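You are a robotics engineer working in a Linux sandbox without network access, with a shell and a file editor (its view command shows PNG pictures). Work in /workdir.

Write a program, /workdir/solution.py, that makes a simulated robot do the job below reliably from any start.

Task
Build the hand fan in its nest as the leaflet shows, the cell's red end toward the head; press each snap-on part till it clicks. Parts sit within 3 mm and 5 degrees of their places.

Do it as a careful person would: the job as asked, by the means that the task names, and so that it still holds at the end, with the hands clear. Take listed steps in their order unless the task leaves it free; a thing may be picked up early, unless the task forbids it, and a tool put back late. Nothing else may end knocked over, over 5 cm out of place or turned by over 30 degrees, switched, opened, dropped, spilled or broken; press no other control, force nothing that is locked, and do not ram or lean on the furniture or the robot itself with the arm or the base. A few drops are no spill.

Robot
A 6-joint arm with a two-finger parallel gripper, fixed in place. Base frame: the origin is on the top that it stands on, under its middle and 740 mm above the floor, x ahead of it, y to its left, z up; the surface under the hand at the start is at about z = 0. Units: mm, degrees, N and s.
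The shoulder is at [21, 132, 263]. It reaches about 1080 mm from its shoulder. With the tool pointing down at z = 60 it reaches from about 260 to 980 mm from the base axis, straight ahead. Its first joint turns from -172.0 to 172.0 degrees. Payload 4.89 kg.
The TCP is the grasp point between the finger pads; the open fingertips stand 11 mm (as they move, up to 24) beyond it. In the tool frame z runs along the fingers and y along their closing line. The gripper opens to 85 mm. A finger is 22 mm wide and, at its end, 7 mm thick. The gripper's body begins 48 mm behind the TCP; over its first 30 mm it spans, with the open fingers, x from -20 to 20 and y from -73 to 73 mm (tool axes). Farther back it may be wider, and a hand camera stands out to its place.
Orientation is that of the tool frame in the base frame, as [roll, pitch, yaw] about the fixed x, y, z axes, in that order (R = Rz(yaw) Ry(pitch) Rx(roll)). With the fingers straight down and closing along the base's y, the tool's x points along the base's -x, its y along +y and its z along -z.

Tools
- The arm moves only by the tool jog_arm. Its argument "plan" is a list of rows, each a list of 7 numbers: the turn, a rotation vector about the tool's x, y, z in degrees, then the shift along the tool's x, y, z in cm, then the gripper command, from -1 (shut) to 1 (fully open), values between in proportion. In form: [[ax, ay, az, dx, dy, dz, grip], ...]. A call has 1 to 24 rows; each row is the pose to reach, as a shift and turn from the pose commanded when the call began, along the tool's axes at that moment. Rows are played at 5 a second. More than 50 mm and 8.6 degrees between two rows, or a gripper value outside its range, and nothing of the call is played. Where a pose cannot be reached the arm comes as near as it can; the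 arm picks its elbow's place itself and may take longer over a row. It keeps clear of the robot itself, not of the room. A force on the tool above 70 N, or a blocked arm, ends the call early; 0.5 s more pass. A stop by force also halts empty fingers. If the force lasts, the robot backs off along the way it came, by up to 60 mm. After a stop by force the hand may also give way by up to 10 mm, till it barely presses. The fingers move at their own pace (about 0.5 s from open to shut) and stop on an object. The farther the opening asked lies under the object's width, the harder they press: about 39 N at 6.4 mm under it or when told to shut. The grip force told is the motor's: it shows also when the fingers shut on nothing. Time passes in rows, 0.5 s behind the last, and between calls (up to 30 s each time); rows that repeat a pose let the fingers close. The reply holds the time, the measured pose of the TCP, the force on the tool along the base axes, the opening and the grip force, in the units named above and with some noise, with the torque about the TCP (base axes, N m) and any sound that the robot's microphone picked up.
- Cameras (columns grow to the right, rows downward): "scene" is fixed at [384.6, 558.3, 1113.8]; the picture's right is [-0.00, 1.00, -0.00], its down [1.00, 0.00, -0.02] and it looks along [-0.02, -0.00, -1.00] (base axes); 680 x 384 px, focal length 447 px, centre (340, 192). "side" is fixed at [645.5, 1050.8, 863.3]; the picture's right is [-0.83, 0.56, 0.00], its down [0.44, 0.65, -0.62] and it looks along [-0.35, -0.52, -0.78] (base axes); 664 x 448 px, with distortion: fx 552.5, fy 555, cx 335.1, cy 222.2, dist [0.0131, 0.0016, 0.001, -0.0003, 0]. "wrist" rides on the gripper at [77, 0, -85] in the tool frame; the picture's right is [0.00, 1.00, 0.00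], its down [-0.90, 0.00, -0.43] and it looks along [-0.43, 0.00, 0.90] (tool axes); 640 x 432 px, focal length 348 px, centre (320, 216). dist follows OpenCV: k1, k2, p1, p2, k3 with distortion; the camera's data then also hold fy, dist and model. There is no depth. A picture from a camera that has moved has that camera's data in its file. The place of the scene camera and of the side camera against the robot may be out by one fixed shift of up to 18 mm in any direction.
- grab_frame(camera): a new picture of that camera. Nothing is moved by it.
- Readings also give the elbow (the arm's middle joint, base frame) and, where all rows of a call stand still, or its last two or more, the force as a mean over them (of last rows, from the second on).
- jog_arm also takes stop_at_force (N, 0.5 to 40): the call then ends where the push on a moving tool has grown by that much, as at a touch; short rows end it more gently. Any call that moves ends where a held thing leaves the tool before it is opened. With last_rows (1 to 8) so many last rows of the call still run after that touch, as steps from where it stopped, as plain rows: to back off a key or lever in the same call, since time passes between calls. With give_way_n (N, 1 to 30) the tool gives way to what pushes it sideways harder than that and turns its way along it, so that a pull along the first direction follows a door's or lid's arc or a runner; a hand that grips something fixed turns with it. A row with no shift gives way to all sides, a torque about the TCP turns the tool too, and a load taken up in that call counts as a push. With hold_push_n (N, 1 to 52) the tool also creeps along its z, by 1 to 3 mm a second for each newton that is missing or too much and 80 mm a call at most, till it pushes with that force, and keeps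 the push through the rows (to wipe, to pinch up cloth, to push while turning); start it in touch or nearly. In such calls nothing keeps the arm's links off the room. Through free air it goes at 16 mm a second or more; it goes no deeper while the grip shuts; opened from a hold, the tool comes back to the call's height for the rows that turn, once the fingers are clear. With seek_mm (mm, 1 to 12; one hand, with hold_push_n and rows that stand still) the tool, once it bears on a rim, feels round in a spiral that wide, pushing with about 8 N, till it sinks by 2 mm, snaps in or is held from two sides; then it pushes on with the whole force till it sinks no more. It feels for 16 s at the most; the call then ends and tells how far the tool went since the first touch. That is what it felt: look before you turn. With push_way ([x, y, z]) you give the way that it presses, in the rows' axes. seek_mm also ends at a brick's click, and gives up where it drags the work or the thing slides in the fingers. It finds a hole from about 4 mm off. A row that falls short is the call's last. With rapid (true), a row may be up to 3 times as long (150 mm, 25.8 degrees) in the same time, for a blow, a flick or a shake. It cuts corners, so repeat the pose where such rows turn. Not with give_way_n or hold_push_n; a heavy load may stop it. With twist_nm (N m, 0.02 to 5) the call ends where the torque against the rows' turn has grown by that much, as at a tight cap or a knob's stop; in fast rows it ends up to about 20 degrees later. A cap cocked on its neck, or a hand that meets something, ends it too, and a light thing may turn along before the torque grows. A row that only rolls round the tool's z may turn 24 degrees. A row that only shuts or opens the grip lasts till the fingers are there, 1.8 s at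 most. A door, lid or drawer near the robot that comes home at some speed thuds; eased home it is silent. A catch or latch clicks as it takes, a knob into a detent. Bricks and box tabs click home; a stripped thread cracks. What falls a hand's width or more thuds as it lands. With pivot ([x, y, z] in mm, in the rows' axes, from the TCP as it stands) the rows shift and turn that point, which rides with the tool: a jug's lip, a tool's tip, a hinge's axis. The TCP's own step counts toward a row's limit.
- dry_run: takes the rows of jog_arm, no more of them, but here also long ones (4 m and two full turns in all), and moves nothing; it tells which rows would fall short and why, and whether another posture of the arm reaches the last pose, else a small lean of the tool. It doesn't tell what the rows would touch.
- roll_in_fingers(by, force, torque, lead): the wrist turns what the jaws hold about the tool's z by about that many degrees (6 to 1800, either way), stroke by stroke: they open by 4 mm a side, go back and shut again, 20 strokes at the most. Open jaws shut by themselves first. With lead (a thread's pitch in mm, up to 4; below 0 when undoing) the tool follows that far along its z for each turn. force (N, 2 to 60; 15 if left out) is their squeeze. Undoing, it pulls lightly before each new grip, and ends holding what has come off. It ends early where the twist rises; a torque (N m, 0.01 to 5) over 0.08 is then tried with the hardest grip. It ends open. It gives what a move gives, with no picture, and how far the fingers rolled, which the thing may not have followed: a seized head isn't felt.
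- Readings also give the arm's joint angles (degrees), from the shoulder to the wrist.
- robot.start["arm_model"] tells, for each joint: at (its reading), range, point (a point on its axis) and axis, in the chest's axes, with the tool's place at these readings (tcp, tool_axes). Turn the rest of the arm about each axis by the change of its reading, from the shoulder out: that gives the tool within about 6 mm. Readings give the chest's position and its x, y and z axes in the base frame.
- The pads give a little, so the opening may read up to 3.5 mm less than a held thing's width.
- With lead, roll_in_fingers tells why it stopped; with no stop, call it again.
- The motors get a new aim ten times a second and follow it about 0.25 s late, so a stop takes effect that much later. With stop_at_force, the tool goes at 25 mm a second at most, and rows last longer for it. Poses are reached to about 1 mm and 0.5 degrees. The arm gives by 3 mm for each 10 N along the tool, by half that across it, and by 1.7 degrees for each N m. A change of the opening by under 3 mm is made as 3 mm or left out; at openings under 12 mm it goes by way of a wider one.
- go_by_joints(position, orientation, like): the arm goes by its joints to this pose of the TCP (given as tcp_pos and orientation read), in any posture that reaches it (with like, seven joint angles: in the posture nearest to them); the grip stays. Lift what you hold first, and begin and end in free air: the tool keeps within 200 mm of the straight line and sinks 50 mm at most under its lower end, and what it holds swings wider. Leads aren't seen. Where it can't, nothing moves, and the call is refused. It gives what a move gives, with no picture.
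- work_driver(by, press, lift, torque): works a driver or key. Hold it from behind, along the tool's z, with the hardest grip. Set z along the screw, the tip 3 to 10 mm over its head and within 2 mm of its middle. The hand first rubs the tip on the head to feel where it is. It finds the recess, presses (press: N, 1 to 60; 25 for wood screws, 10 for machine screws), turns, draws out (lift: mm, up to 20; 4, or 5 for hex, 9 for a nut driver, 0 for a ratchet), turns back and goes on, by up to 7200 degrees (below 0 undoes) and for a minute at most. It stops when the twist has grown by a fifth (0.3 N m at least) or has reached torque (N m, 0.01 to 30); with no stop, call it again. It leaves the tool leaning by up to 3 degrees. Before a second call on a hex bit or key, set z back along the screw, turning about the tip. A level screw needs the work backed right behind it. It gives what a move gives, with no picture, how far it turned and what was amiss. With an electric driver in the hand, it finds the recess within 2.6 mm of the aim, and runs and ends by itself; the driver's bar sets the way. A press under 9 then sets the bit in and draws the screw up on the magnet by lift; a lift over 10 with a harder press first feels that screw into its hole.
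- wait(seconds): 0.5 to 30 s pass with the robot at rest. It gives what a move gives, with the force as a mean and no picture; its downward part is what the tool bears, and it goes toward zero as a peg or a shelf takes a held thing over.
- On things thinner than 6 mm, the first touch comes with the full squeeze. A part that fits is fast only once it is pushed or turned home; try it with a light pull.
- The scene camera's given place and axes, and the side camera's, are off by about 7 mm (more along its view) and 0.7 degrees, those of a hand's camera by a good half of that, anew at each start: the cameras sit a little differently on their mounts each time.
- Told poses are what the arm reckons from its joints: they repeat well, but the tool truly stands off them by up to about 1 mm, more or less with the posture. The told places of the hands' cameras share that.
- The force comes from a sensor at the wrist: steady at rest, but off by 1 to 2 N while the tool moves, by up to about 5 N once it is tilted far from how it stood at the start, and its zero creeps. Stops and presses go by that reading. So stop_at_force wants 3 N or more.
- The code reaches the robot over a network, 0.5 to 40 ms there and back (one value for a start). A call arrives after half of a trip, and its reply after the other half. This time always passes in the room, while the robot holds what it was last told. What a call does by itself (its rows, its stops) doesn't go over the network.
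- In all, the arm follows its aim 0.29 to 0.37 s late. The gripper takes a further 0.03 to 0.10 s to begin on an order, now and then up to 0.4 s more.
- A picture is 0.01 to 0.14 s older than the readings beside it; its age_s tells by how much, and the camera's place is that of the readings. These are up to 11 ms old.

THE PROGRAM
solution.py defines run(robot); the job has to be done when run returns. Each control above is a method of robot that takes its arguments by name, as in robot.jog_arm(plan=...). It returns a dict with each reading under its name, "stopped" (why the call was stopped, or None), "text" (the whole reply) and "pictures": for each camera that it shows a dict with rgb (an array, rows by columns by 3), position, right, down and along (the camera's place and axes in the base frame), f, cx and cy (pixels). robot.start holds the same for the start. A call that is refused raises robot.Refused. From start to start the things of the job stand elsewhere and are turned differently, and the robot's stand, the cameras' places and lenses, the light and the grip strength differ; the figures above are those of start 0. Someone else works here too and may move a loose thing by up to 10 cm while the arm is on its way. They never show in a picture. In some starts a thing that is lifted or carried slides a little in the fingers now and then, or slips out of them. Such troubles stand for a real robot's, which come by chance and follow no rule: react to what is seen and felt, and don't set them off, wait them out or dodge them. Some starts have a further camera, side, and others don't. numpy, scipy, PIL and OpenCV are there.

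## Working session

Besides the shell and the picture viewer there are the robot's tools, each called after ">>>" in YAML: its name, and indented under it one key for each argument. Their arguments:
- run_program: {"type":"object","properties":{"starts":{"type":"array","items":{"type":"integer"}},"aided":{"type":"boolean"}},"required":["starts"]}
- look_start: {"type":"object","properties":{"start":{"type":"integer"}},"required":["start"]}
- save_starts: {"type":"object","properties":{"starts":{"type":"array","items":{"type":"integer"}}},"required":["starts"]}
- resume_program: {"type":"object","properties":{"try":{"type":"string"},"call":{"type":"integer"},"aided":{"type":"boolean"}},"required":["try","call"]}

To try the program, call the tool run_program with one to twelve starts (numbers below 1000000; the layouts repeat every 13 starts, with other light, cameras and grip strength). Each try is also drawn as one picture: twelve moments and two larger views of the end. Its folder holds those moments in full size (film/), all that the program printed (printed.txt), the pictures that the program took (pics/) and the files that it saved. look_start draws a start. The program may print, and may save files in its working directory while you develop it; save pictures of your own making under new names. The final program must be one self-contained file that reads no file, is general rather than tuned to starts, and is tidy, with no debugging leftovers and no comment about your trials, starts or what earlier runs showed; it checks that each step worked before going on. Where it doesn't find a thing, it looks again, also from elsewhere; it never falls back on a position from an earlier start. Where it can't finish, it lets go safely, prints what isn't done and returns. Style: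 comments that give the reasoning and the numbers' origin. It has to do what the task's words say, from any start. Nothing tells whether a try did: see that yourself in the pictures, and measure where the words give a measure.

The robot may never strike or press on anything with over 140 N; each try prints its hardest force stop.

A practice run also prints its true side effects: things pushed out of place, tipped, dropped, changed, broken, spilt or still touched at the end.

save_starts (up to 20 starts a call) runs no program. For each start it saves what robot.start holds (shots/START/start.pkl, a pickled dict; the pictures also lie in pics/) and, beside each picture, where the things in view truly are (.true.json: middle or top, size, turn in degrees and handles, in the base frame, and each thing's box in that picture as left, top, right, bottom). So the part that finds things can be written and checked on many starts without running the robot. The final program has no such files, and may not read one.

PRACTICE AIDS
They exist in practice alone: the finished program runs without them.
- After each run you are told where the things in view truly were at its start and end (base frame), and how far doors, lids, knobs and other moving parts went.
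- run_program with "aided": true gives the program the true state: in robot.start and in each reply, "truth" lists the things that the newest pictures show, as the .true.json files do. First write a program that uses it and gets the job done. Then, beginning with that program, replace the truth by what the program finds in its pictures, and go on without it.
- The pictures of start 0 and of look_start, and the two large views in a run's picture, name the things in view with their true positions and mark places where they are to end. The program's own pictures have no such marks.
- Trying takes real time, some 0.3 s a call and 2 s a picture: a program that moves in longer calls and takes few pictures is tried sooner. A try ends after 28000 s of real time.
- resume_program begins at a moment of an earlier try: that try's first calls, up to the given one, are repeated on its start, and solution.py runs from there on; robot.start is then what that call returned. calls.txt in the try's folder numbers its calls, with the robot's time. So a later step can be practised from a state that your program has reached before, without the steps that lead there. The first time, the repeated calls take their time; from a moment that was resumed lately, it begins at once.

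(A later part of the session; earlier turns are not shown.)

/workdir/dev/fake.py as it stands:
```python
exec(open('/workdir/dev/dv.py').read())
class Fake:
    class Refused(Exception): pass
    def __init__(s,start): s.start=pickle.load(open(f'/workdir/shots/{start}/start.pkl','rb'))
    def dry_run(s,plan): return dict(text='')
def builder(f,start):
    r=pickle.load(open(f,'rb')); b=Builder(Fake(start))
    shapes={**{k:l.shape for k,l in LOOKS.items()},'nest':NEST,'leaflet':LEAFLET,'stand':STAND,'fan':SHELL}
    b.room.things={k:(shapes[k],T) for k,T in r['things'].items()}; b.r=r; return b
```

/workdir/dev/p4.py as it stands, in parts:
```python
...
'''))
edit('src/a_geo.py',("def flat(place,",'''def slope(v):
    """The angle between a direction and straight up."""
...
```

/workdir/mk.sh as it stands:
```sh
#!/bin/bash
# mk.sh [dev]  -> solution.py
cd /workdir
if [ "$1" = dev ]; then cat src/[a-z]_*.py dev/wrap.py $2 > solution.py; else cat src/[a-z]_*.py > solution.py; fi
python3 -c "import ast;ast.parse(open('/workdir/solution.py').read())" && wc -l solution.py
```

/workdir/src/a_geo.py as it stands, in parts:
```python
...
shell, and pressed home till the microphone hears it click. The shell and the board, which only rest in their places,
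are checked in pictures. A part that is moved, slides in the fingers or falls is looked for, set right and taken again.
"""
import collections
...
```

```bash
cd /workdir; cat src/i_hand.py
```

```text
# ---------------------------------------------------------------- picking up and setting down

Grip = collections.namedtuple('Grip', 'tool width')  # the tool's pose in the part's frame, and what the pads hold


def grip_at(x, tips, width, yaw, lean=0, lying=shift()):
    """Fingers at the place x of a part, their ends at the height tips, leaning toward the camera's side."""
    # The more the 22 mm wide fingers lean, the nearer to their lower corner the place has to be for them to cover it.
    corner = np.clip(lean / 3.5, -11, 11)
    tips += (11 - abs(corner)) * abs(np.sin(np.radians(lean)))
    tool = shift(x, 0, tips) @ turn(Z, yaw) @ turn(Y, lean) @ shift(-corner, 0, reach_of_tips(width)) @ DOWN
    return Grip(inv(lying) @ tool, width)


def upright_grips(name):
    """The grips with which a part can be fitted, best first: the camera sees most when it looks toward the head."""
    x, tips, width = PARTS[name][:3]
    if name == 'shell':
        return [grip_at(x + along, tips + up, width, yaw, lean)
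                for yaw in (0, 180) for lean in (0, 8, -8) for up in (0, 4) for along in (0, 15, -20)]
    return [grip_at(x, tips, width, yaw) for yaw in ((180, 0) if LOOKS[name].period == 360 else range(0, 360, 15))]


def pinch_grips(name, T):
    """Grips for moving a part that has any pose T; first those from its upper side, for they can set it upright."""
    look, ranked = LOOKS[name], []
    solids = [faces(body) for body in look.shape.bodies]
    # Leaning, the hand reaches farther; with the part near one edge of the pads, they get past a neighbour or a wall.
    stances = [(lean, 0) for lean in range(-60, 51, 10)]
    stances += [(sign * lean, sign * aside) for sign in (1, -1) for lean in (0, 10, 20, 30)
                for aside in {7, 7 + lean / 3.5}]
    for P, width in PINCHES[name]:
        across = (T @ P)[:3, 1]
        if abs(across[2]) > 0.5:
            continue
        ahead = unit(np.cross(across, Z))
        F = inv(T) @ pose(at(T @ P), np.c_[ahead, across, np.cross(ahead, across)])
        hand = hand_points(min(WIDEST, round(width + 10)))
        # The last 2 mm of the pads hold poorly, so on a low part the tips have to go almost down to what it lies on.
        for depth, yaw, (lean, aside) in itertools.product((6, 5, 3.7, 2.5, 1.5), (0, 180), stances):
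            tool = F @ grip_at(0, -depth, width, yaw, lean).tool @ shift(aside)
            # On their way down, neither the fingers nor the palm may meet the part itself.
            points = np.vstack([apply(tool, hand) + height * T[2, :3] for height in (1, 6, 12, 18)])
            points = points[norm(points - look.shape.middle, axis=1) < look.shape.radius + 2]
            if not any(((points @ planes[:, :3].T + planes[:, 3]).max(1) < 1).any() for planes in solids):
                rank = max(slope(-(look.lying @ tool)[:3, 2]), 20) + 0.3 * abs(lean) + 2 * abs(aside)
                ranked.append((rank + 60 * abs(across[2]) + 40 / depth + width / 4, Grip(tool, width)))
    return [grip for _, grip in sorted(ranked, key=lambda item: item[0])]


def postures(name, held, width):
    """Poses over a level frame in which to let go of a part that is held askew, best first.

    The hand cannot lean far enough to set every part upright, and need not: a part that is let go with its middle
    over its underside tips onto that. Failing this, it is left on its side, to be taken again.
    """
    look, hand, ranked = LOOKS[name], hand_points(min(WIDEST, round(width + 7))), []
    for lean, roll in itertools.product(range(-70, 46, 5), range(-30, 31, 10)):
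        W = turn(Y, lean) @ turn(X, roll) @ DOWN
        corners, middle = apply(W @ held, look.shape.corners), apply(W @ held, look.shape.middle)
        lowest = corners[corners[:, 2].argmin()]
        rise = max(-lowest[2], 0.5 - apply(W, hand)[:, 2].min())
        up = (W @ held @ inv(look.lying))[:3, 2]
        tilt = slope(up)
        rights_itself = tilt < 10 or tilt < 90 and (lowest - middle)[:2] @ unit(up[:2]) > 1
        rank = middle[2] + rise + 2 * (lowest[2] + rise) + (tilt / 20 if rights_itself else 100 + abs(tilt - 90) / 2)
        ranked.append((rank, shift(-middle[0], -middle[1], rise) @ W @ held))
    return [S for _, S in sorted(ranked, key=lambda item: item[0])[:40:3]]


class Handler(Surveyor):
    def __init__(self, robot):
        super().__init__(robot)
        self.load = None  # the name of the part in the fingers,
        self.held = None  # its pose in the tool frame,
        self.width = None  # its width between the pads,
        self.askew = False  # and whether that pose is unfit or unsure, so that it has to be set down and found anew
        self.failed = []  # tool poses at which the fingers met something or got no hold
        self.doubt = None  # the support under which a part is taken to have slid

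    def hand(self):
        load = LOOKS[self.load].shape.placed(self.held) if self.load else []
        if self.load == 'shell':  # should it slide, its head droops
            load += SHELL.placed(self.held @ turn(Y, 17) @ shift(z=-18))
        return np.vstack([super().hand(), *(skin(body, 10) for body in load)])

    def pace(self):
        """Parts are carried at 100 mm a second, so that one that slips out is not flung."""
        return 0.42 if self.load else 1

    def holding(self):
        """Empty fingers come to the opening asked; a part stops them 10 mm short of it, less what the pads give."""
        return self.arm.gap > self.arm.opening + 3

    def has_failed(self, W):
        """How often the fingers were at about this tool pose in vain."""
        return sum(np.less(apart(W, other), (4, 15)).all() for other in self.failed)

    def roomy(self, name, grips):
        """Yields the grips for which the robot has room, with the opening to come down with; the roomiest first."""
        T, coarse = self.room[name], self.room.relief(4, [name])
        ease = functools.cache(lambda k: self.room.fits(T @ grips[k].tool, BODY, coarse, 40)
                               and self.arm.linkage.margin(T @ grips[k].tool))
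        left = list(range(len(grips)))
        # The joints' margin, and the fingers' distance from other things and from the part. Failed grips come last.
        demands = (12, 8, 7), (1, 8, 7), (1, 2, 6), (1, 0.7, 3)
        for failures, (joints, margin, play) in itertools.product((0, 1), demands):
            fine = self.room.relief(margin, [name], at(T), 4)
            for k in left.copy():
                G, opening = T @ grips[k].tool, min(WIDEST, round(grips[k].width + 2 * play))
                points = apply(G, sweep_points(grips[k].width, opening))
                if (points[:, 2] >= fine(points)).all() and ease(k) > joints and self.has_failed(G) <= failures:
                    left.remove(k)
                    yield *grips[k], opening

    def close_on(self, name, width):
        """Grips a part. Without a proper hold the fingers open as wide as before, lest it stay wedged between them."""
        arm, opening = self.arm, self.arm.opening
        self.lose(name)
        with contextlib.suppress(Trouble):
            arm.grip(width - 10)
            # The thin shell gives by 5 mm in the grip, the pads by up to 3.5 mm, and a fallen part may turn between
            # them. A wider gap means that something else is held as well.
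            if self.holding() and -(8 if name == 'shell' or self.fallen(name) else 3.5) < arm.gap - width < 1.5:
                return
        arm.grip(opening)
        raise Trouble(f'the fingers did not get hold of the {name}')

    def take(self, name, grips):
        """Picks a part up with the first of the grips that the robot can get to; False if there is none."""
        arm, period, T = self.arm, self.looks[name].period, self.room[name]
        for tool, width, arm.opening in itertools.islice(self.roomy(name, grips), 40):
            if self.reach(shift(z=40) @ T @ tool, [T @ tool]):
                break
        else:
            return False
        G, T = T @ tool, self.sight(name, self.look(), 9, 36 if period < 360 else 12)
        if period < 360:
            tool = inv(T) @ pose(at(T) - at(G @ inv(tool))) @ G  # a round part may have any turn in the hand
        arm.move(shift(z=32) @ T @ tool)
        arm.feel((T @ tool)[2, 3], 4)
        self.failed.append(T @ tool)
        if arm.pose[2, 3] > (T @ tool)[2, 3] + 2:
            self.lose(name)
            raise Trouble(f'the fingers met something over the {name}')
        # The part may have been moved while the hand came down.
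        T = self.sight(name, self.look(), 4, 3)
        miss = six_of(inv(T @ tool) @ arm.pose)
        if norm(miss[:2]) > 3:
            raise Trouble(f'the {name} is not in the middle of the fingers')
        self.close_on(name, width)
        self.failed.pop()
        # The pads centre the part between them, but leave it as it was along them.
        self.load, self.held, self.width = name, shift(-miss[0], 0, -miss[2]) @ inv(tool), width
        self.askew = self.fallen(name)
        arm.rise(15)
        return True

    def in_hand(self, view):
        """Measures how the load sits in the fingers."""
        shape, pads = LOOKS[self.load].shape, view.hand @ shift(z=20)
        # The thin shell gives in the grip, and all of it gets narrower.
        squash = np.diag([1, self.arm.gap / self.width if shape is SHELL else 1, 1, 1])
        gripped = view.hand @ self.held @ squash
        # One picture hardly tells the distance of a small part, so that is taken from where the part was gripped.
        freedom = (3, 1, 2, 1, 3, 2) if shape is SHELL else (1.5, 0.5, 0.15, 0.3, 2 if shape is BOARD else 0.5, 1)
        T, support = refine([view], shape, gripped, freedom, (5, 3, 2, 1.5), pads)
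        # For the same reason a slide shows, but cannot be measured well enough to fit the part by. A part that sits as
        # it was gripped shows 0.58 of its edges or more, unless the light is poor: then a fresh grip shows no more.
        self.askew = support < self.doubt or abs(six_of(inv(gripped) @ T)[0]) > 1.5
        if self.askew or not self.holding():
            self.doubt = max(0.3, min(self.doubt, support - 0.05))
            raise Trouble(f'the {self.load} has slid in the fingers')
        self.held = inv(view.hand) @ T @ inv(squash)
        view.hide(shape, T)

    def let_go(self):
        """Opens just enough to free the load, and leaves upward."""
        self.arm.ease()
        self.lost[self.load], self.load = at(self.arm.goal @ self.held) * (1, 1, 0), None
        self.arm.grip(self.width + 7)
        self.arm.rise(35)

    def layings(self):
        """Yields poses of the load on free places of the bench, from one that is near by and little turned on."""
        look, origin, now = LOOKS[self.load], self.arm.linkage.origin, self.arm.goal
        relief, outline = self.room.relief(25), np.vstack([skin(body, 20) for body in look.shape.bodies])
        for S in postures(self.load, self.held, self.width) if self.askew else [look.lying]:
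            for place in self.room.free_places(at(now))[::2]:
                # Turned along with the arm at first, for then the hand leans the same way to the base as now.
                swing = bearing(place - origin) - bearing(at(now) - origin)
                swing += bearing(now[:3, 1]) - bearing((S @ inv(self.held))[:3, 1])
                for T in (flat(place, swing + yaw) @ S for yaw in sorted(range(-150, 181, 30), key=abs)):
                    if (relief(apply(T, outline)) < 0).all():
                        yield T

    def put_aside(self, suits=lambda T: True):
        """Sets the load down on the bench, in a pose that suits."""
        name, arm, touched = self.load, self.arm, []
        hand, relief = hand_points(min(WIDEST, round(self.width + 7))), self.room.relief(25)
        for T in self.layings():
            W = T @ inv(self.held)
            if (all(norm(at(T) - place) > 50 for place in touched) and arm.linkage.margin(W) > 8
                    and self.room.fits(shift(z=3) @ W, hand, relief, 40) and suits(T)
                    and self.reach(shift(z=28) @ W, [W])):
                arm.feel(W[2, 3] - 10, 2)
                if arm.pose[2, 3] < W[2, 3] + 10 + self.askew * LOOKS[name].shape.radius / 6:
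                    self.let_go()
                    if not self.askew:
                        self.enter(name, T)
                    return
                touched.append(at(T))
                arm.rise(20)
        raise Trouble(f'there is no room to set the {name} down')

    def shoves(self, name):
        """Yields the two ends of strokes with which the shut fingers can push a part, best toward a free place."""
        shape, T, linkage = LOOKS[name].shape, self.room[name], self.arm.linkage
        corners, middle, fingers = apply(T, shape.corners), apply(T, shape.middle), sweep_points(0, 0)
        everything, others = (self.room.relief(1.5, without, middle, 4) for without in ((), [name]))
        coarse, goal = self.room.relief(4, [name]), bearing(self.room.free_places(middle)[0] - middle)
        low, top, across = corners[:, 2].min(), corners[:, 2].max(), np.cross(Z, middle - linkage.origin)

        def free(W, relief):
            points = apply(W, fingers)
            return (points[:, 2] >= relief(points)).all()

        # A long stroke needs a clear way for the part. A short one is only to make it lie differently.
        heights, swerves = np.arange(low + 2, top - 2, 4), sorted(range(-150, 181, 30), key=abs)
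        for tips, stroke, swerve in itertools.product(heights, (40, 22, 14), swerves):
            way = heading(goal + swerve)
            if stroke == 40 and any(others(corners + d * way).max() > low + 2 for d in (10, 20, 30, 40)):
                continue
            for lean, yaw in itertools.product((0, 20, -20, 40, -40), (0, 90, 180, 270)):
                W = turn(across, lean) @ turn(Z, bearing(way) + yaw) @ shift(z=reach_of_tips(0)) @ DOWN
                W = flat(middle, 0, tips - apply(W, fingers)[:, 2].min()) @ W
                # From the part's middle the fingers are drawn back till they can come down beside it.
                line = (pose(-back * way) @ W for back in range(8, 70, 2))
                start = next((S for S in line if free(S, everything)), None)
                if start is not None and not self.has_failed(start):
                    ends = start, pose(stroke * way) @ start
                    if (all(free(S, others) for S in between(*ends, 4))
                            and all(linkage.margin(S) > 3 and self.room.fits(S, BODY, coarse, 40) for S in ends)):
                        yield ends

    def shove(self, name):
        """Pushes a part that no grip can get at a little way, with 4 N at the most."""
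        arm = self.arm
        arm.opening = 0
        for start, end in itertools.islice(self.shoves(name), 20):
            if self.reach(shift(z=40) @ start, [start, end]):
                self.failed.append(start)
                arm.feel(start[2, 3], 4)
                if arm.pose[2, 3] < start[2, 3] + 2:
                    arm.call(between(arm.goal, end, 2), stop_at_force=4)
                    arm.move(pose(3 * unit(at(start) - at(end))) @ arm.goal)
                return

    def take_suited(self, name, grips):
        """Picks a part up with one of the grips; if it lies too near, too far or hemmed in, only moves it: False."""
        if self.take(name, grips):
            return True
        T, arm = self.room[name], self.arm
        if self.stands(name) or not self.take(name, pinch_grips(name, T)):
            if not self.stands(name):
                self.shove(name)
            self.lose(name)
            raise Trouble(f'the hand cannot get at the {name}')
        relief = self.room.relief(8)

        def workable(G, width):
            over = shift(z=40) @ G
            return (self.room.fits(shift(z=1) @ G, hand_points(round(width + 14)), relief, 40)
                    and arm.linkage.margin(G) > 3 and arm.accepts([*arm.linkage.swing(arm.goal, over), G]))

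        self.put_aside(lambda S: self.askew or norm(at(S) - at(T)) > 50
                       and any(workable(S @ tool, width) for tool, width in grips))
        return False
```

```bash
cd /workdir; cat src/j_build.py
```

```text
# ---------------------------------------------------------------- building the fan

HARDEST = 55  # N; snap fits take up to 45 N, and the robot stops itself at 70 N
CATCH = 14  # N; enough to slide a part down a chamfer, and harmless on a rim


class Builder(Handler):
    def placings(self, name, base, seats, held, width):
        """Those of a part's seats in the base at which the robot has room when it holds the part so."""
        # The grips were chosen to clear the fixtures and what is in them, by less than a relief could tell.
        hand, relief = hand_points(round(width + 7)), self.room.relief(2, [name, base, 'nest', 'board', 'cell'])
        tools = [self.room[base] @ seat @ inv(held) for seat in seats]
        return [seat for seat, W in zip(seats, tools)
                if self.arm.linkage.margin(W) > 3 and self.room.fits(W, hand, relief, 40)]

    def seats(self, name, held):
        """A part's poses in its base; a round part is turned so that the camera is over the handle if it can be."""
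        if LOOKS[name].period == 360:
            return [PARTS[name].seat]
        return [PARTS[name].seat @ turn(Z, yaw - bearing(held[0, :3])) for yaw in (180, 160, 200, 135, 225, 90, 270, 0)]

    def refit(self, base, views):
        """Measures the holder, the nest, or the fan, which lies level in the nest but has some play in it."""
        if base == 'holder':
            return self.sight(base, views[0], 5, 3)
        shape, T = self.room.things[base]
        # The camera's height is known no better than the tool's, so the height has some freedom in the fit.
        F, support = refine(views, shape, T, (1, 1, 0.4, 0.15, 0.15, 0.7), (5, 3, 2, 1.5))
        if support < 0.3:
            raise Trouble(f'the {base} is not where it should be')
        self.room.things[base] = shape, flat(at(F), bearing(F[:3, 0]), T[2, 3])
        return self.room[base]

    def gate(self, T):
        """A pose beside the nest on the way to T, so that a load is not carried along over the open fan."""
        N = self.room['nest']
        side = apply(inv(N), at(self.arm.goal))[1]
        return [N @ shift(0, np.clip(side, -130, 130)) @ inv(N) @ T] if abs(side) > 60 else []

    def aim(self, base, seats, height):
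        """Brings the load this high over a seat. Gives the tool pose that would seat it, from one picture of both."""
        seats = self.placings(self.load, base, seats, self.held, self.width)
        tools = [shift(z=height) @ self.room[base] @ seat @ inv(self.held) for seat in seats]
        seat = seats[self.go(*tools) if base == 'holder' else self.go(*tools, via=self.gate)]
        view = self.look()
        self.in_hand(view)
        return self.refit(base, [view]) @ seat @ inv(self.held)

    def left(self, W):
        """How far the tool still is over W."""
        return self.arm.pose[2, 3] - W[2, 3]

    def press(self, W, limit, slack=2.5, past=2.5):
        """Goes down to and past W in steps of 1.5 mm, or 5 N, till a click. The limit holds within the slack of W."""
        arm = self.arm
        for _ in range(60):
            if arm.clicked or self.left(W) < -past or arm.push > (limit if self.left(W) < slack else CATCH):
                break
            # The hand gives way to side forces, so that a chamfer can lead the part; while free, it keeps over W.
            x, y, _ = 0.7 * (arm.force / (2 * STIFFNESS) + (at(W) - at(arm.pose)) * (arm.push < 3))
            arm.call([shift(x, y, -1.5) @ arm.goal])
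        arm.ease()

    def probe(self, base, W, limit):
        """Presses toward W; a part that catches is lifted and tried a little to each side. True once it is in."""
        arm = self.arm
        rings = [r * heading(a) for r in (0.6, 1.2) for a in (0, 180, 90, 270, 45, 225, 135, 315)]
        for number, offset in enumerate([0 * X] + rings):
            aside = pose(self.room[base][:3, :3] @ offset) @ W
            if number:
                arm.settle(shift(z=self.left(W) + 2.5) @ aside)
            # A snap begins 1 mm over W, and rims catch from 4 mm up. If the part stops between the two wherever
            # it is tried, it sits lower in the fingers than it was taken to.
            slack = 2.5 if number < 5 else 4
            self.press(aside, limit, slack)
            if arm.clicked or self.left(W) < slack:
                return True
        return False

    def stand_board(self):
        """The board lies flat but goes in upright, so it is taken at a slant and stood in the holder's slot."""
        self.locate('holder')
        H = self.room['holder']
        yaws = bearing(at(H) - self.arm.linkage.origin) + np.array([180, 135, 225, 90, 270, 0])
        H, support = identify([self.view_from(at(H), yaws, 200)], LOOKS['holder'], H)
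        if support < 0.4:
            self.lose('holder')
            raise Trouble('the holder is no longer where it was seen')
        self.room.things['holder'] = HOLDER, H
        # The fingers' corners go near the top edge, so that they stay over the slot's posts. Of a board on its back
        # they take the socket, for its edges lie too low.
        x, tips, width = (6, 1.5, 8.5) if self.fallen('board') else (8, 0.4, 26)
        grips = [grip_at(x, tips, width, 0, lean, self.looks['board'].lying) for lean in (40, 35)]
        # With the camera on its upper side the hand can lean farther now, and then needs less room at the holder.
        grips += [grip_at(x - 2, tips, width, 180, lean, self.looks['board'].lying) for lean in (-55, -60)]
        grips = [grip for grip in grips if self.placings('board', 'holder', SLOTS, inv(grip.tool), 26)]
        if not grips:
            raise Missing('there is no room to stand the board in the holder')
        if self.take_suited('board', grips):
            self.width = 26  # however it is held, the fingers have to open wider than the board to leave it
            self.slot_board()

    def slot_board(self):
        W = self.aim('holder', SLOTS, 16)
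        self.arm.settle(shift(z=10.5) @ W)
        if not self.probe('holder', W, 4):
            self.askew = True
            raise Trouble('the board misses the slot of the holder')
        self.let_go()
        self.enter('board', W @ self.held, STANDING_BOARD)

    def pick(self, name):
        base = 'nest' if name == 'shell' else 'fan'
        grips = [grip for grip in upright_grips(name)
                 if self.placings(name, base, self.seats(name, inv(grip.tool)), inv(grip.tool), grip.width)]
        if not grips:
            raise Missing(f'there is no room to fit the {name}')
        return self.take_suited(name, grips)

    def insert(self, name):
        """Lowers the load onto its seat and, if the fingers can follow it there, presses it home."""
        arm, part = self.arm, PARTS[name]
        stroke = part.mouth - part.seat[2, 3]
        W = self.aim('nest' if name == 'shell' else 'fan', self.seats(name, self.held), stroke + 8)
        if name == 'tail':
            # It has to pass the handle's end, 1.5 mm off, before it comes in over the tab.
            outboard = pose(-1.5 * self.room['fan'][:3, 0]) @ W
            arm.settle(shift(z=stroke + 2) @ outboard)
            self.press(outboard, CATCH, past=-15.5)
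            arm.call([pose(at(W) - at(outboard)) @ arm.goal])
        else:
            arm.settle(shift(z=stroke + 2) @ W)
        if name in ('shell', 'cell'):
            # The shell only lies in the nest. The fingers meet the shell's walls with the cell 6 mm over its seat.
            self.press(W, 4, 8.5)
            seated = self.left(W) < (2.5 if name == 'shell' else 8.5)
        else:
            # The board does not snap: it slides down its guides to the shell's floor.
            seated = self.probe('fan', W, CATCH if name == 'board' else HARDEST)
        if not seated:
            self.askew = True  # it may not be held as it was taken to be
            raise Trouble(f'the {name} does not go in')
        self.let_go()

    def push_home(self, name):
        """Presses a part that lies on its seat home with the fingertips; on the motor they straddle the shaft."""
        arm, part = self.arm, PARTS[name]
        arm.opening = 8 if name == 'motor' else 0
        tools = [self.room['fan'] @ part.seat @ grip_at(part.x, part.top, arm.opening, yaw).tool for yaw in (180, 0)]
        W = tools[self.go(*(shift(z=15) @ W for W in tools))]
        arm.feel(W[2, 3] - 3)
        self.press(W, HARDEST, 6)
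        arm.rise(35)

    def on_seat(self, name):
        """Looks whether a part that was let go or lost over the nest lies on its seat."""
        if name not in self.lost or self.room.beside_nest(self.lost[name]) > 0:
            return False
        look, views = STANDING_BOARD if name == 'board' else LOOKS[name], list(self.watch_nest().values())
        seat = self.refit('nest' if name == 'shell' else 'fan', views) @ PARTS[name].seat
        # Until it is pressed, the cell lies on its contacts, aslant or level, its middle 5 to 7 mm up.
        rise, slant = (8.5, 12) if name == 'cell' else (2.5, 3.5)
        guesses = [seat @ shift(z=rise / 2) @ turn(Z, yaw) @ turn(Y, pitch)
                   for yaw in (range(0, 72, 4) if name == 'rotor' else [0]) for pitch in np.linspace(-slant, slant, 7)]
        T = search(views, look.shape, guesses, lattice(2, 1, rise / 2))[0]
        freedom = (2, 2, 2, 2 * (name != 'cell'), 2, 2 * bool(look.period))
        T, support = refine(views, look.shape, T, freedom, (3, 2, 1.5))
        # The shell's own edges give a support of up to 0.55 without the part, which adds 0.2 or more.
        without = refine(list(self.earlier.values()), look.shape, T, freedom, (3, 2, 1.5))[1]
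        # The task allows 3 mm and 5 degrees. Of the board only the top edge shows well; its guides keep it upright.
        edge = shift(z=19.8 * (name == 'board'))
        error = inv(seat @ edge) @ T @ edge
        yaw = abs(bearing(error[:3, 0])) * (look.period == 360)
        if (support < max(0.5, without + 0.11) or norm(error[:2, 3]) > 2 or abs(error[2, 3]) > rise or yaw > 3.5
                or slope(error[:3, 2]) > slant and name != 'board' or not right_way_round(name, views, T)):
            return False
        if name == 'shell':
            self.room.things['fan'] = SHELL, flat(at(T), bearing(T[:3, 0]), NEST_TOP)
        return True

    def recover(self):
        """Gets the hand free after a step has failed."""
        arm = self.arm
        arm.ease()
        if self.load and (arm.clicked or not self.holding()):
            self.let_go()
        elif arm.pose[2, 3] < 130:
            arm.rise(30)

    def advance(self, name):
        """Does the next thing that the part needs; True once it is fitted."""
        if self.load:
            self.put_aside()
        elif self.arm.clicked:
            return True
        elif self.on_seat(name):
            if not PARTS[name].top:
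                return True
            self.push_home(name)
        else:
            self.locate(name)
            if name == 'board' and (self.looks[name] is LOOKS[name] or self.looks[name].lying is BOARD_ON_BACK):
                self.stand_board()
            elif self.fallen(name):
                self.take_suited(name, [])
            elif self.pick(name):
                self.insert(name)
        return False

    def install(self, name):
        self.arm.clicked, self.failed, self.doubt = False, [], 0.55
        for _ in range(30):
            try:
                if self.advance(name):
                    break
            except Trouble as trouble:
                print(f'{name}: {trouble}')
                with contextlib.suppress(Trouble):
                    self.recover()
        else:
            raise Missing(f'the {name} could not be fitted')
        self.loose.remove(name)
        if name != 'shell':
            fan, T = self.room.things['fan']
            shape = BOARD_TOP if name == 'board' else LOOKS[name].shape
            self.room.things['fan'] = fan.plus(shape, PARTS[name].seat), T
        with contextlib.suppress(Trouble):
            self.earlier = self.watch_nest()
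            self.refit('fan', list(self.earlier.values()))

    def leave(self):
        """Ends with the hand empty and clear; a load that is left over is lowered till it bears."""
        with contextlib.suppress(Trouble):
            if self.load:
                self.put_aside()
        with contextlib.suppress(Trouble):
            if self.load:
                self.arm.feel(0, 3)
                self.let_go()
                self.arm.rise(60)


def run(robot):
    builder, to_do = Builder(robot), list(PARTS)
    try:
        builder.survey()
        while to_do:
            builder.install(to_do[0])
            to_do.pop(0)
        print('The fan is built.')
    except (Trouble, Missing) as trouble:
        print(f'Stopped: {trouble}. Not fitted: {", ".join(to_do)}.')
    builder.leave()
```

```bash
cd /workdir; python3 - <<'E'
p='src/a_geo.py'
s=open(p).read()
old='''are checked in pictures. A part that is moved, slides in the fingers or falls is looked for, set right and taken again.
"""'''
new='''are checked in pictures. A part that is moved, slides in the fingers or falls is looked for, set right and taken again;
one that lies where no grip gets at it is first pushed clear.
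"""'''
assert old in s
open(p,'w').write(s.replace(old,new))
E
./mk.sh; awk 'length>120' solution.py; grep -n -i -E "open\(|pickle|truth|imwrite|debug|trial|start [0-9]|run [0-9]" solution.py; python3 -m pyflakes solution.py 2>/dev/null; mkdir -p old/src10; cp src/* old/src10/; cp solution.py old/solution_ctx10.py; free -m; df -h /workdir | tail -1
```

```text
1918 solution.py
               total        used        free      shared  buff/cache   available
Mem:            3984         379        3269          13         602        3605
Swap:              0           0           0
/dev/vda        252G   15G   67G  19% /
```

>>> run_program:
  starts: [200,201,202,203,204,205]

```text
start 200: the program ran to its end; ended at 887 s after 668 calls; force stops 0; side effects: none; picture: runs/061_start200/film.png
truly, at the start (base frame, mm): rear shell middle [112.0, 382.0, 24.0], turned 89.0 degrees; circuit board middle [143.0, 862.0, 3.0], turned 144.0 degrees; fan motor middle [361.0, 528.0, 12.0], turned -139.0 degrees; small rotor middle [386.0, 437.0, 8.0], turned 120.0 degrees; battery cell middle [286.0, 759.0, 15.0], turned 97.0 degrees; handle cover middle [237.0, 915.0, 10.0], turned 9.0 degrees; speed knob middle [203.0, 706.0, 5.0], turned -162.0 degrees; tail loop middle [238.0, 182.0, 12.0], turned -83.0 degrees; front guard middle [97.0, 707.0, 7.0], turned -23.0 degrees; hub cap middle [416.0, 703.0, 5.0], turned 179.0 degrees; cell holder middle [289.0, 737.0, 7.0], turned 97.0 degrees; hand fan leaflet middle [-98.0, 471.0, 133.0], turned 92.0 degrees; shell rest middle [201.0, 351.0, 8.0], turned 93.0 degrees
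truly, at the end (base frame, mm): rear shell middle [167.0, 550.0, 33.0], turned 90.0 degrees; circuit board middle [176.0, 550.0, 35.0], turned 90.0 degrees; fan motor middle [120.0, 550.0, 29.0], turned -147.0 degrees; small rotor middle [119.0, 551.0, 41.0], turned 61.0 degrees; battery cell middle [217.0, 550.0, 33.0], turned 89.0 degrees; handle cover middle [211.0, 550.0, 45.0], turned 90.0 degrees; speed knob middle [191.0, 550.0, 54.0], turned -162.0 degrees; tail loop middle [267.0, 550.0, 36.0], turned 90.0 degrees; front guard middle [120.0, 550.0, 57.0], turned -23.0 degrees; hub cap middle [120.0, 550.0, 60.0], turned 179.0 degrees; shell rest middle [201.0, 351.0, 8.0], turned 93.0 degrees; hand fan leaflet middle [-98.0, 471.0, 133.0], turned 92.0 degrees; cell holder middle [290.0, 737.0, 7.0], turned 97.0 degrees
The fan is built.

start 201: the program ran to its end; ended at 885 s after 723 calls; force stops 0; side effects: none; picture: runs/061_start201/film.png
truly, at the start (base frame, mm): rear shell middle [379.0, 543.0, 22.0], turned -60.0 degrees; circuit board middle [418.0, 398.0, 3.0], turned 79.0 degrees; fan motor middle [113.0, 437.0, 12.0], turned -13.0 degrees; small rotor middle [437.0, 321.0, 8.0], turned 3.0 degrees; battery cell middle [389.0, 730.0, 15.0], turned 55.0 degrees; handle cover middle [154.0, 691.0, 10.0], turned 67.0 degrees; speed knob middle [235.0, 682.0, 5.0], turned -47.0 degrees; tail loop middle [315.0, 144.0, 12.0], turned -17.0 degrees; front guard middle [211.0, 826.0, 6.0], turned -21.0 degrees; hub cap middle [514.0, 880.0, 5.0], turned -56.0 degrees; hand fan leaflet middle [-32.0, 546.0, 133.0], turned 88.0 degrees
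truly, at the end (base frame, mm): rear shell middle [217.0, 550.0, 33.0], turned 90.0 degrees; circuit board middle [226.0, 550.0, 35.0], turned 90.0 degrees; fan motor middle [170.0, 550.0, 29.0], turned -13.0 degrees; small rotor middle [170.0, 551.0, 41.0], turned 4.0 degrees; battery cell middle [267.0, 550.0, 33.0], turned 90.0 degrees; handle cover middle [261.0, 550.0, 45.0], turned 90.0 degrees; speed knob middle [241.0, 550.0, 54.0], turned -47.0 degrees; tail loop middle [317.0, 550.0, 35.0], turned 90.0 degrees; front guard middle [170.0, 550.0, 57.0], turned -14.0 degrees; hub cap middle [170.0, 550.0, 60.0], turned -55.0 degrees; shell rest middle [249.0, 380.0, 8.0], turned 90.0 degrees; hand fan leaflet middle [-32.0, 546.0, 133.0], turned 88.0 degrees; cell holder middle [376.0, 711.0, 7.0], turned 55.0 degrees
board: stopped in row 24: the held thing left the tool; the commanded pose is now the measured one
board: stopped in row 1: the held thing left the tool; the commanded pose is now the measured one
The fan is built.

start 202: the program ran to its end; ended at 1808 s after 1112 calls; force stops 0; side effects: none; picture: runs/061_start202/film.png
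truly, at the start (base frame, mm): rear shell middle [333.0, 343.0, 20.0], turned -95.0 degrees; circuit board middle [67.0, 780.0, 3.0], turned -6.0 degrees; fan motor middle [292.0, 452.0, 12.0], turned -39.0 degrees; small rotor middle [220.0, 119.0, 8.0], turned -60.0 degrees; battery cell middle [223.0, 790.0, 15.0], turned 93.0 degrees; handle cover middle [351.0, 826.0, 10.0], turned -95.0 degrees; speed knob middle [405.0, 773.0, 5.0], turned 122.0 degrees; tail loop middle [128.0, 267.0, 12.0], turned -25.0 degrees; front guard middle [67.0, 689.0, 7.0], turned 68.0 degrees; hub cap middle [279.0, 596.0, 5.0], turned -54.0 degrees; hand fan leaflet middle [-134.0, 481.0, 133.0], turned 87.0 degrees; shell rest middle [149.0, 380.0, 8.0], turned 90.0 degrees
truly, at the end (base frame, mm): rear shell middle [117.0, 550.0, 33.0], turned 90.0 degrees; circuit board middle [126.0, 550.0, 35.0], turned 90.0 degrees; fan motor middle [70.0, 550.0, 29.0], turned 88.0 degrees; small rotor middle [71.0, 550.0, 41.0], turned -98.0 degrees; battery cell middle [167.0, 550.0, 33.0], turned 90.0 degrees; handle cover middle [161.0, 550.0, 45.0], turned 90.0 degrees; speed knob middle [141.0, 550.0, 54.0], turned 32.0 degrees; tail loop middle [217.0, 550.0, 36.0], turned 90.0 degrees; front guard middle [70.0, 550.0, 57.0], turned -103.0 degrees; hub cap middle [70.0, 550.0, 60.0], turned -55.0 degrees; shell rest middle [149.0, 380.0, 8.0], turned 90.0 degrees; hand fan leaflet middle [-134.0, 481.0, 133.0], turned 87.0 degrees; cell holder middle [224.0, 767.0, 7.0], turned 93.0 degrees
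motor: the motor is no longer where it was seen
motor: the motor has slid in the fingers
cell: stopped in row 13: the held thing left the tool; the commanded pose is now the measured one
cell: the cell has slid in the fingers
tail: the tail has slid in the fingers
guard: stopped in row 9: the held thing left the tool; the commanded pose is now the measured one
The fan is built.

start 203: the program ran to its end; ended at 750 s after 594 calls; force stops 0; side effects: none; picture: runs/061_start203/film.png
truly, at the start (base frame, mm): rear shell middle [172.0, -620.0, 23.0], turned 163.0 degrees; circuit board middle [426.0, -524.0, 3.0], turned 165.0 degrees; fan motor middle [292.0, -893.0, 12.0], turned -67.0 degrees; small rotor middle [452.0, -609.0, 8.0], turned -73.0 degrees; battery cell middle [344.0, -248.0, 15.0], turned 60.0 degrees; handle cover middle [488.0, -227.0, 10.0], turned -165.0 degrees; speed knob middle [227.0, -319.0, 5.0], turned -8.0 degrees; tail loop middle [236.0, -809.0, 12.0], turned 121.0 degrees; front guard middle [395.0, -84.0, 6.0], turned 171.0 degrees; hub cap middle [168.0, -314.0, 5.0], turned 129.0 degrees; cell holder middle [333.0, -267.0, 7.0], turned 60.0 degrees
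truly, at the end (base frame, mm): rear shell middle [218.0, -450.0, 33.0], turned 90.0 degrees; circuit board middle [227.0, -450.0, 35.0], turned 90.0 degrees; fan motor middle [170.0, -450.0, 29.0], turned -67.0 degrees; small rotor middle [171.0, -449.0, 41.0], turned -68.0 degrees; battery cell middle [267.0, -450.0, 34.0], turned 90.0 degrees; handle cover middle [261.0, -450.0, 45.0], turned 90.0 degrees; speed knob middle [241.0, -450.0, 54.0], turned -8.0 degrees; tail loop middle [317.0, -450.0, 35.0], turned 90.0 degrees; front guard middle [170.0, -450.0, 57.0], turned 172.0 degrees; hub cap middle [170.0, -450.0, 60.0], turned 129.0 degrees; shell rest middle [249.0, -620.0, 8.0], turned 90.0 degrees; cell holder middle [333.0, -268.0, 7.0], turned 60.0 degrees; hand fan leaflet middle [10.0, -591.0, 133.0], turned 89.0 degrees
board: the board lies the other way round
The fan is built.

start 204: the program ran to its end; ended at 1695 s after 1131 calls; force stops 0; side effects: none; picture: runs/061_start204/film.png
truly, at the start (base frame, mm): rear shell middle [623.0, -168.0, 27.0], turned 42.0 degrees; circuit board middle [485.0, -134.0, 3.0], turned -119.0 degrees; fan motor middle [875.0, -168.0, 12.0], turned -1.0 degrees; small rotor middle [965.0, -358.0, 8.0], turned -58.0 degrees; battery cell middle [292.0, -287.0, 15.0], turned 177.0 degrees; handle cover middle [312.0, -201.0, 10.0], turned -78.0 degrees; speed knob middle [399.0, -339.0, 5.0], turned -147.0 degrees; tail loop middle [800.0, -207.0, 12.0], turned 56.0 degrees; front guard middle [390.0, -414.0, 7.0], turned 175.0 degrees; hub cap middle [392.0, 13.0, 5.0], turned 21.0 degrees; cell holder middle [314.0, -288.0, 7.0], turned 177.0 degrees; hand fan leaflet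 middle [489.0, -577.0, 133.0], turned 178.0 degrees
truly, at the end (base frame, mm): rear shell middle [500.0, -332.0, 33.0], turned -180.0 degrees; circuit board middle [500.0, -324.0, 35.0], turned -180.0 degrees; fan motor middle [500.0, -380.0, 29.0], turned 89.0 degrees; small rotor middle [499.0, -379.0, 41.0], turned 23.0 degrees; battery cell middle [500.0, -283.0, 33.0], turned 0.0 degrees; handle cover middle [500.0, -289.0, 45.0], turned -180.0 degrees; speed knob middle [500.0, -309.0, 54.0], turned -53.0 degrees; tail loop middle [499.0, -233.0, 36.0], turned -180.0 degrees; front guard middle [500.0, -380.0, 57.0], turned -95.0 degrees; hub cap middle [500.0, -380.0, 60.0], turned 177.0 degrees; cell holder middle [315.0, -288.0, 7.0], turned 176.0 degrees; shell rest middle [661.0, -249.0, 8.0], turned -173.0 degrees; hand fan leaflet middle [489.0, -577.0, 133.0], turned 178.0 degrees
shell: stopped in row 10: the held thing left the tool; the commanded pose is now the measured one
board: the board is no longer where it was seen
board: the board is no longer where it was seen
board: the arm fell short of a pose
cell: stopped in row 14: the held thing left the tool; the commanded pose is now the measured one
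tail: the tail has slid in the fingers
cap: the cap has slid in the fingers
The fan is built.

start 205: the program ran to its end; ended at 912 s after 638 calls; force stops 0; side effects: none; picture: runs/061_start205/film.png
truly, at the start (base frame, mm): rear shell middle [429.0, -58.0, 28.0], turned -26.0 degrees; circuit board middle [776.0, -136.0, 3.0], turned 116.0 degrees; fan motor middle [336.0, -273.0, 12.0], turned 51.0 degrees; small rotor middle [215.0, 66.0, 8.0], turned 111.0 degrees; battery cell middle [718.0, -108.0, 15.0], turned -6.0 degrees; handle cover middle [686.0, 54.0, 10.0], turned 123.0 degrees; speed knob middle [703.0, -12.0, 5.0], turned 36.0 degrees; tail loop middle [296.0, -131.0, 12.0], turned -95.0 degrees; front guard middle [674.0, -292.0, 6.0], turned -83.0 degrees; hub cap middle [866.0, -123.0, 5.0], turned -49.0 degrees; hand fan leaflet middle [530.0, 235.0, 133.0], turned 1.0 degrees; shell rest middle [380.0, -49.0, 8.0], turned 0.0 degrees; cell holder middle [695.0, -105.0, 7.0], turned -6.0 degrees
truly, at the end (base frame, mm): rear shell middle [550.0, -18.0, 33.0], turned 0.0 degrees; circuit board middle [550.0, -26.0, 35.0], turned 0.0 degrees; fan motor middle [550.0, 30.0, 29.0], turned -39.0 degrees; small rotor middle [550.0, 31.0, 41.0], turned -8.0 degrees; battery cell middle [550.0, -67.0, 34.0], turned 0.0 degrees; handle cover middle [550.0, -61.0, 45.0], turned 0.0 degrees; speed knob middle [550.0, -41.0, 54.0], turned -69.0 degrees; tail loop middle [550.0, -117.0, 35.0], turned 0.0 degrees; front guard middle [550.0, 30.0, 57.0], turned -174.0 degrees; hub cap middle [550.0, 30.0, 60.0], turned -140.0 degrees; shell rest middle [380.0, -49.0, 8.0], turned 0.0 degrees; cell holder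 middle [695.0, -106.0, 7.0], turned -6.0 degrees; hand fan leaflet middle [530.0, 235.0, 133.0], turned 1.0 degrees
tail: the tail has slid in the fingers
The fan is built.
```

```bash
cd /workdir; ls runs/061_start204 runs/061_start204/film; ls runs/061_start204/pics | wc -l; ls runs/061_start204/pics | tr '\n' ' ' | cut -c1-6000; cat dev/mj.py dev/crop.py
```

```text
runs/061_start204:
calls.txt
film
film.png
pics
printed.txt
solution.py

runs/061_start204/film:
00_0s.png
01_40s.png
02_87s.png
03_184s.png
04_295s.png
05_414s.png
06_589s.png
07_812s.png
08_1057s.png
09_1298s.png
10_1521s.png
11_1695s.png
376
000_scene.json 000_scene.png 000_side.json 000_side.png 000_wrist.json 000_wrist.png 005_wrist.json 005_wrist.png 008_wrist.json 008_wrist.png 012_wrist.json 012_wrist.png 017_wrist.json 017_wrist.png 021_wrist.json 021_wrist.png 024_wrist.json 024_wrist.png 028_wrist.json 028_wrist.png 032_wrist.json 032_wrist.png 035_wrist.json 035_wrist.png 042_wrist.json 042_wrist.png 046_wrist.json 046_wrist.png 049_wrist.json 049_wrist.png 053_wrist.json 053_wrist.png 057_wrist.json 057_wrist.png 070_wrist.json 070_wrist.png 073_wrist.json 073_wrist.png 078_wrist.json 078_wrist.png 082_wrist.json 082_wrist.png 085_wrist.json 085_wrist.png 090_wrist.json 090_wrist.png 095_wrist.json 095_wrist.png 1000_wrist.json 1000_wrist.png 1003_wrist.json 1003_wrist.png 1008_wrist.json 1008_wrist.png 101_wrist.json 101_wrist.png 1045_wrist.json 1045_wrist.png 1048_wrist.json 1048_wrist.png 104_wrist.json 104_wrist.png 1051_wrist.json 1051_wrist.png 1054_wrist.json 1054_wrist.png 1057_wrist.json 1057_wrist.png 1060_wrist.json 1060_wrist.png 1067_wrist.json 1067_wrist.png 1089_wrist.json 1089_wrist.png 1092_wrist.json 1092_wrist.png 1095_wrist.json 1095_wrist.png 1098_wrist.json 1098_wrist.png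 1102_wrist.json 1102_wrist.png 1105_wrist.json 1105_wrist.png 1111_wrist.json 1111_wrist.png 1120_wrist.json 1120_wrist.png 1124_wrist.json 1124_wrist.png 1128_wrist.json 1128_wrist.png 1131_wrist.json 1131_wrist.png 1134_wrist.json 1134_wrist.png 1138_wrist.json 1138_wrist.png 1142_wrist.json 1142_wrist.png 1145_wrist.json 1145_wrist.png 1148_wrist.json 1148_wrist.png 1153_wrist.json 1153_wrist.png 1179_wrist.json 1179_wrist.png 117_wrist.json 117_wrist.png 1182_wrist.json 1182_wrist.png 1186_wrist.json 1186_wrist.png 1189_wrist.json 1189_wrist.png 120_wrist.json 120_wrist.png 125_wrist.json 125_wrist.png 128_wrist.json 128_wrist.png 131_wrist.json 131_wrist.png 136_wrist.json 136_wrist.png 140_wrist.json 140_wrist.png 145_wrist.json 145_wrist.png 148_wrist.json 148_wrist.png 155_wrist.json 155_wrist.png 176_wrist.json 176_wrist.png 179_wrist.json 179_wrist.png 183_wrist.json 183_wrist.png 186_wrist.json 186_wrist.png 189_wrist.json 189_wrist.png 192_wrist.json 192_wrist.png 195_wrist.json 195_wrist.png 199_wrist.json 199_wrist.png 203_wrist.json 203_wrist.png 206_wrist.json 206_wrist.png 213_wrist.json 213_wrist.png 237_wrist.json 237_wrist.png 240_wrist.json 240_wrist.png 243_wrist.json 243_wrist.png 247_wrist.json 247_wrist.png 250_wrist.json 250_wrist.png 253_wrist.json 253_wrist.png 265_wrist.json 265_wrist.png 268_wrist.json 268_wrist.png 275_wrist.json 275_wrist.png 302_wrist.json 302_wrist.png 305_wrist.json 305_wrist.png 308_wrist.json 308_wrist.png 311_wrist.json 311_wrist.png 314_wrist.json 314_wrist.png 318_wrist.json 318_wrist.png 322_wrist.json 322_wrist.png 325_wrist.json 325_wrist.png 329_wrist.json 329_wrist.png 332_wrist.json 332_wrist.png 336_wrist.json 336_wrist.png 340_wrist.json 340_wrist.png 344_wrist.json 344_wrist.png 348_wrist.json 348_wrist.png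 351_wrist.json 351_wrist.png 354_wrist.json 354_wrist.png 367_wrist.json 367_wrist.png 370_wrist.json 370_wrist.png 373_wrist.json 373_wrist.png 379_wrist.json 379_wrist.png 520_wrist.json 520_wrist.png 524_wrist.json 524_wrist.png 527_wrist.json 527_wrist.png 531_wrist.json 531_wrist.png 534_wrist.json 534_wrist.png 538_wrist.json 538_wrist.png 542_wrist.json 542_wrist.png 546_wrist.json 546_wrist.png 551_wrist.json 551_wrist.png 554_wrist.json 554_wrist.png 557_wrist.json 557_wrist.png 564_wrist.json 564_wrist.png 640_wrist.json 640_wrist.png 643_wrist.json 643_wrist.png 646_wrist.json 646_wrist.png 653_wrist.json 653_wrist.png 673_wrist.json 673_wrist.png 676_wrist.json 676_wrist.png 681_wrist.json 681_wrist.png 708_wrist.json 708_wrist.png 711_wrist.json 711_wrist.png 714_wrist.json 714_wrist.png 717_wrist.json 717_wrist.png 720_wrist.json 720_wrist.png 723_wrist.json 723_wrist.png 726_wrist.json 726_wrist.png 729_wrist.json 729_wrist.png 733_wrist.json 733_wrist.png 736_wrist.json 736_wrist.png 747_wrist.json 747_wrist.png 750_wrist.json 750_wrist.png 753_wrist.json 753_wrist.png 756_wrist.json 756_wrist.png 759_wrist.json 759_wrist.png 762_wrist.json 762_wrist.png 765_wrist.json 765_wrist.png 768_wrist.json 768_wrist.png 771_wrist.json 771_wrist.png 774_wrist.json 774_wrist.png 785_wrist.json 785_wrist.png 788_wrist.json 788_wrist.png 792_wrist.json 792_wrist.png 795_wrist.json 795_wrist.png 798_wrist.json 798_wrist.png 802_wrist.json 802_wrist.png 806_wrist.json 806_wrist.png 809_wrist.json 809_wrist.png 812_wrist.json 812_wrist.png 819_wrist.json 819_wrist.png 836_wrist.json 836_wrist.png 839_wrist.json 839_wrist.png 842_wrist.json 842_wrist.png 845_wrist.json 845_wrist.png 857_wrist.json 857_wrist.png 860_wrist.json 860_wrist.png 863_wrist.json 863_wrist.png 867_wrist.json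 867_wrist.png 870_wrist.json 870_wrist.png 873_wrist.json 873_wrist.png 879_wrist.json 879_wrist.png 903_wrist.json 903_wrist.png 906_wrist.json 906_wrist.png 909_wrist.json 909_wrist.png 912_wrist.json 912_wrist.png 915_wrist.json 915_wrist.png 918_wrist.json 918_wrist.png 925_wrist.json 925_wrist.png 944_wrist.json 944_wrist.png 947_wrist.json 947_wrist.png 950_wrist.json 950_wrist.png 953_wrist.json 953_wrist.png 956_wrist.json 956_wrist.png 959_wrist.json 959_wrist.png 965_wrist.json 965_wrist.png 975_wrist.json 975_wrist.png 978_wrist.json 978_wrist.png 982_wrist.json 982_wrist.png 985_wrist.json 985_wrist.png 988_wrist.json 988_wrist.png 992_wrist.json 992_wrist.png 996_wrist.json 996_wrist.png 
import sys,cv2,numpy as np,glob
# usage: mj.py cols scale files... -> dev/m1.png
cols=int(sys.argv[1]); sc=float(sys.argv[2]); ims=[]
for f in sys.argv[3:]:
    if f.endswith('pkl'):
        import pickle; im=cv2.resize(pickle.load(open(f,'rb'))['pictures']['wrist']['rgb'][:,:,::-1],None,fx=2,fy=2)
    else: im=cv2.imread(f)
    im=cv2.resize(im,None,fx=sc/2,fy=sc/2,interpolation=cv2.INTER_AREA); cv2.putText(im,f.split('/')[-1][:-4],(5,15),0,.5,(0,255,255)); ims.append(im)
while len(ims)%cols: ims.append(np.zeros_like(ims[0]))
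cv2.imwrite('/workdir/dev/m1.png',np.vstack([np.hstack(ims[i:i+cols]) for i in range(0,len(ims),cols)]))
import sys,cv2,numpy as np,pickle,glob
exec(open('/workdir/dev/fake.py').read())
# crop.py run x,y,z halfmm files...
run=sys.argv[1]; P=np.array(eval(sys.argv[2]),float); half=float(sys.argv[3]); ims=[]
for n in sys.argv[4:]:
    f=glob.glob(f'/workdir/runs/{run}/{n}_*.pkl')[0]; r=pickle.load(open(f,'rb'))
    v=View(r['pictures']['wrist'],r['mount'],at(r['tcp']),r['finger_gap']); u=v.project(P); s=half*v.focal[0]/norm(P-at(v.camera))
    g=f[:-3]+'jpg'
    import os
    im=cv2.imread(g) if os.path.exists(g) else cv2.resize(r['pictures']['wrist']['rgb'][:,:,::-1],None,fx=2,fy=2,interpolation=cv2.INTER_CUBIC)
    c=cv2.getRectSubPix(im,(int(4*s),int(4*s)),tuple(map(float,2*u))); c=cv2.resize(c,(300,300),interpolation=cv2.INTER_CUBIC); cv2.putText(c,n,(5,15),0,.5,(0,255,255)); ims.append(c)
while len(ims)%4 and len(ims)>4: ims.append(np.zeros_like(ims[0]))
cv2.imwrite('/workdir/dev/m1.png',np.vstack([np.hstack(ims[i:i+4]) for i in range(0,len(ims),4)]))
```

View /workdir/runs/061_start204/film.png

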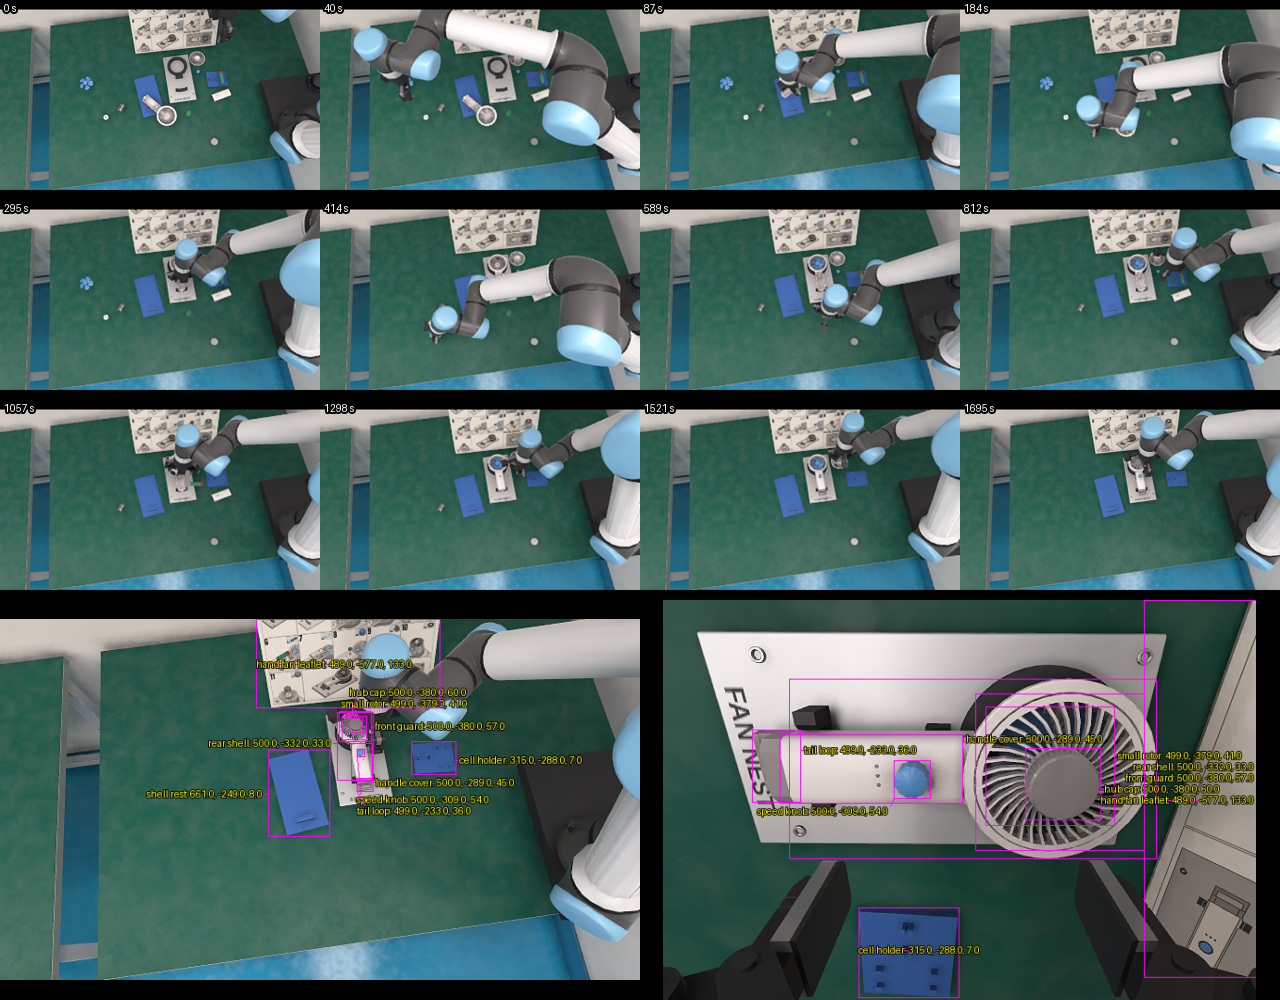

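```bash
cd /workdir; grep -n -i "snap" runs/061_start204/calls.txt | cut -c1-200 | head; P=runs/061_start204/pics; python3 dev/mj.py 4 1 $P/879_wrist.png $P/903_wrist.png $P/906_wrist.png $P/909_wrist.png $P/944_wrist.png $P/947_wrist.png $P/950_wrist.png $P/953_wrist.png
```

```text
(no output)
```

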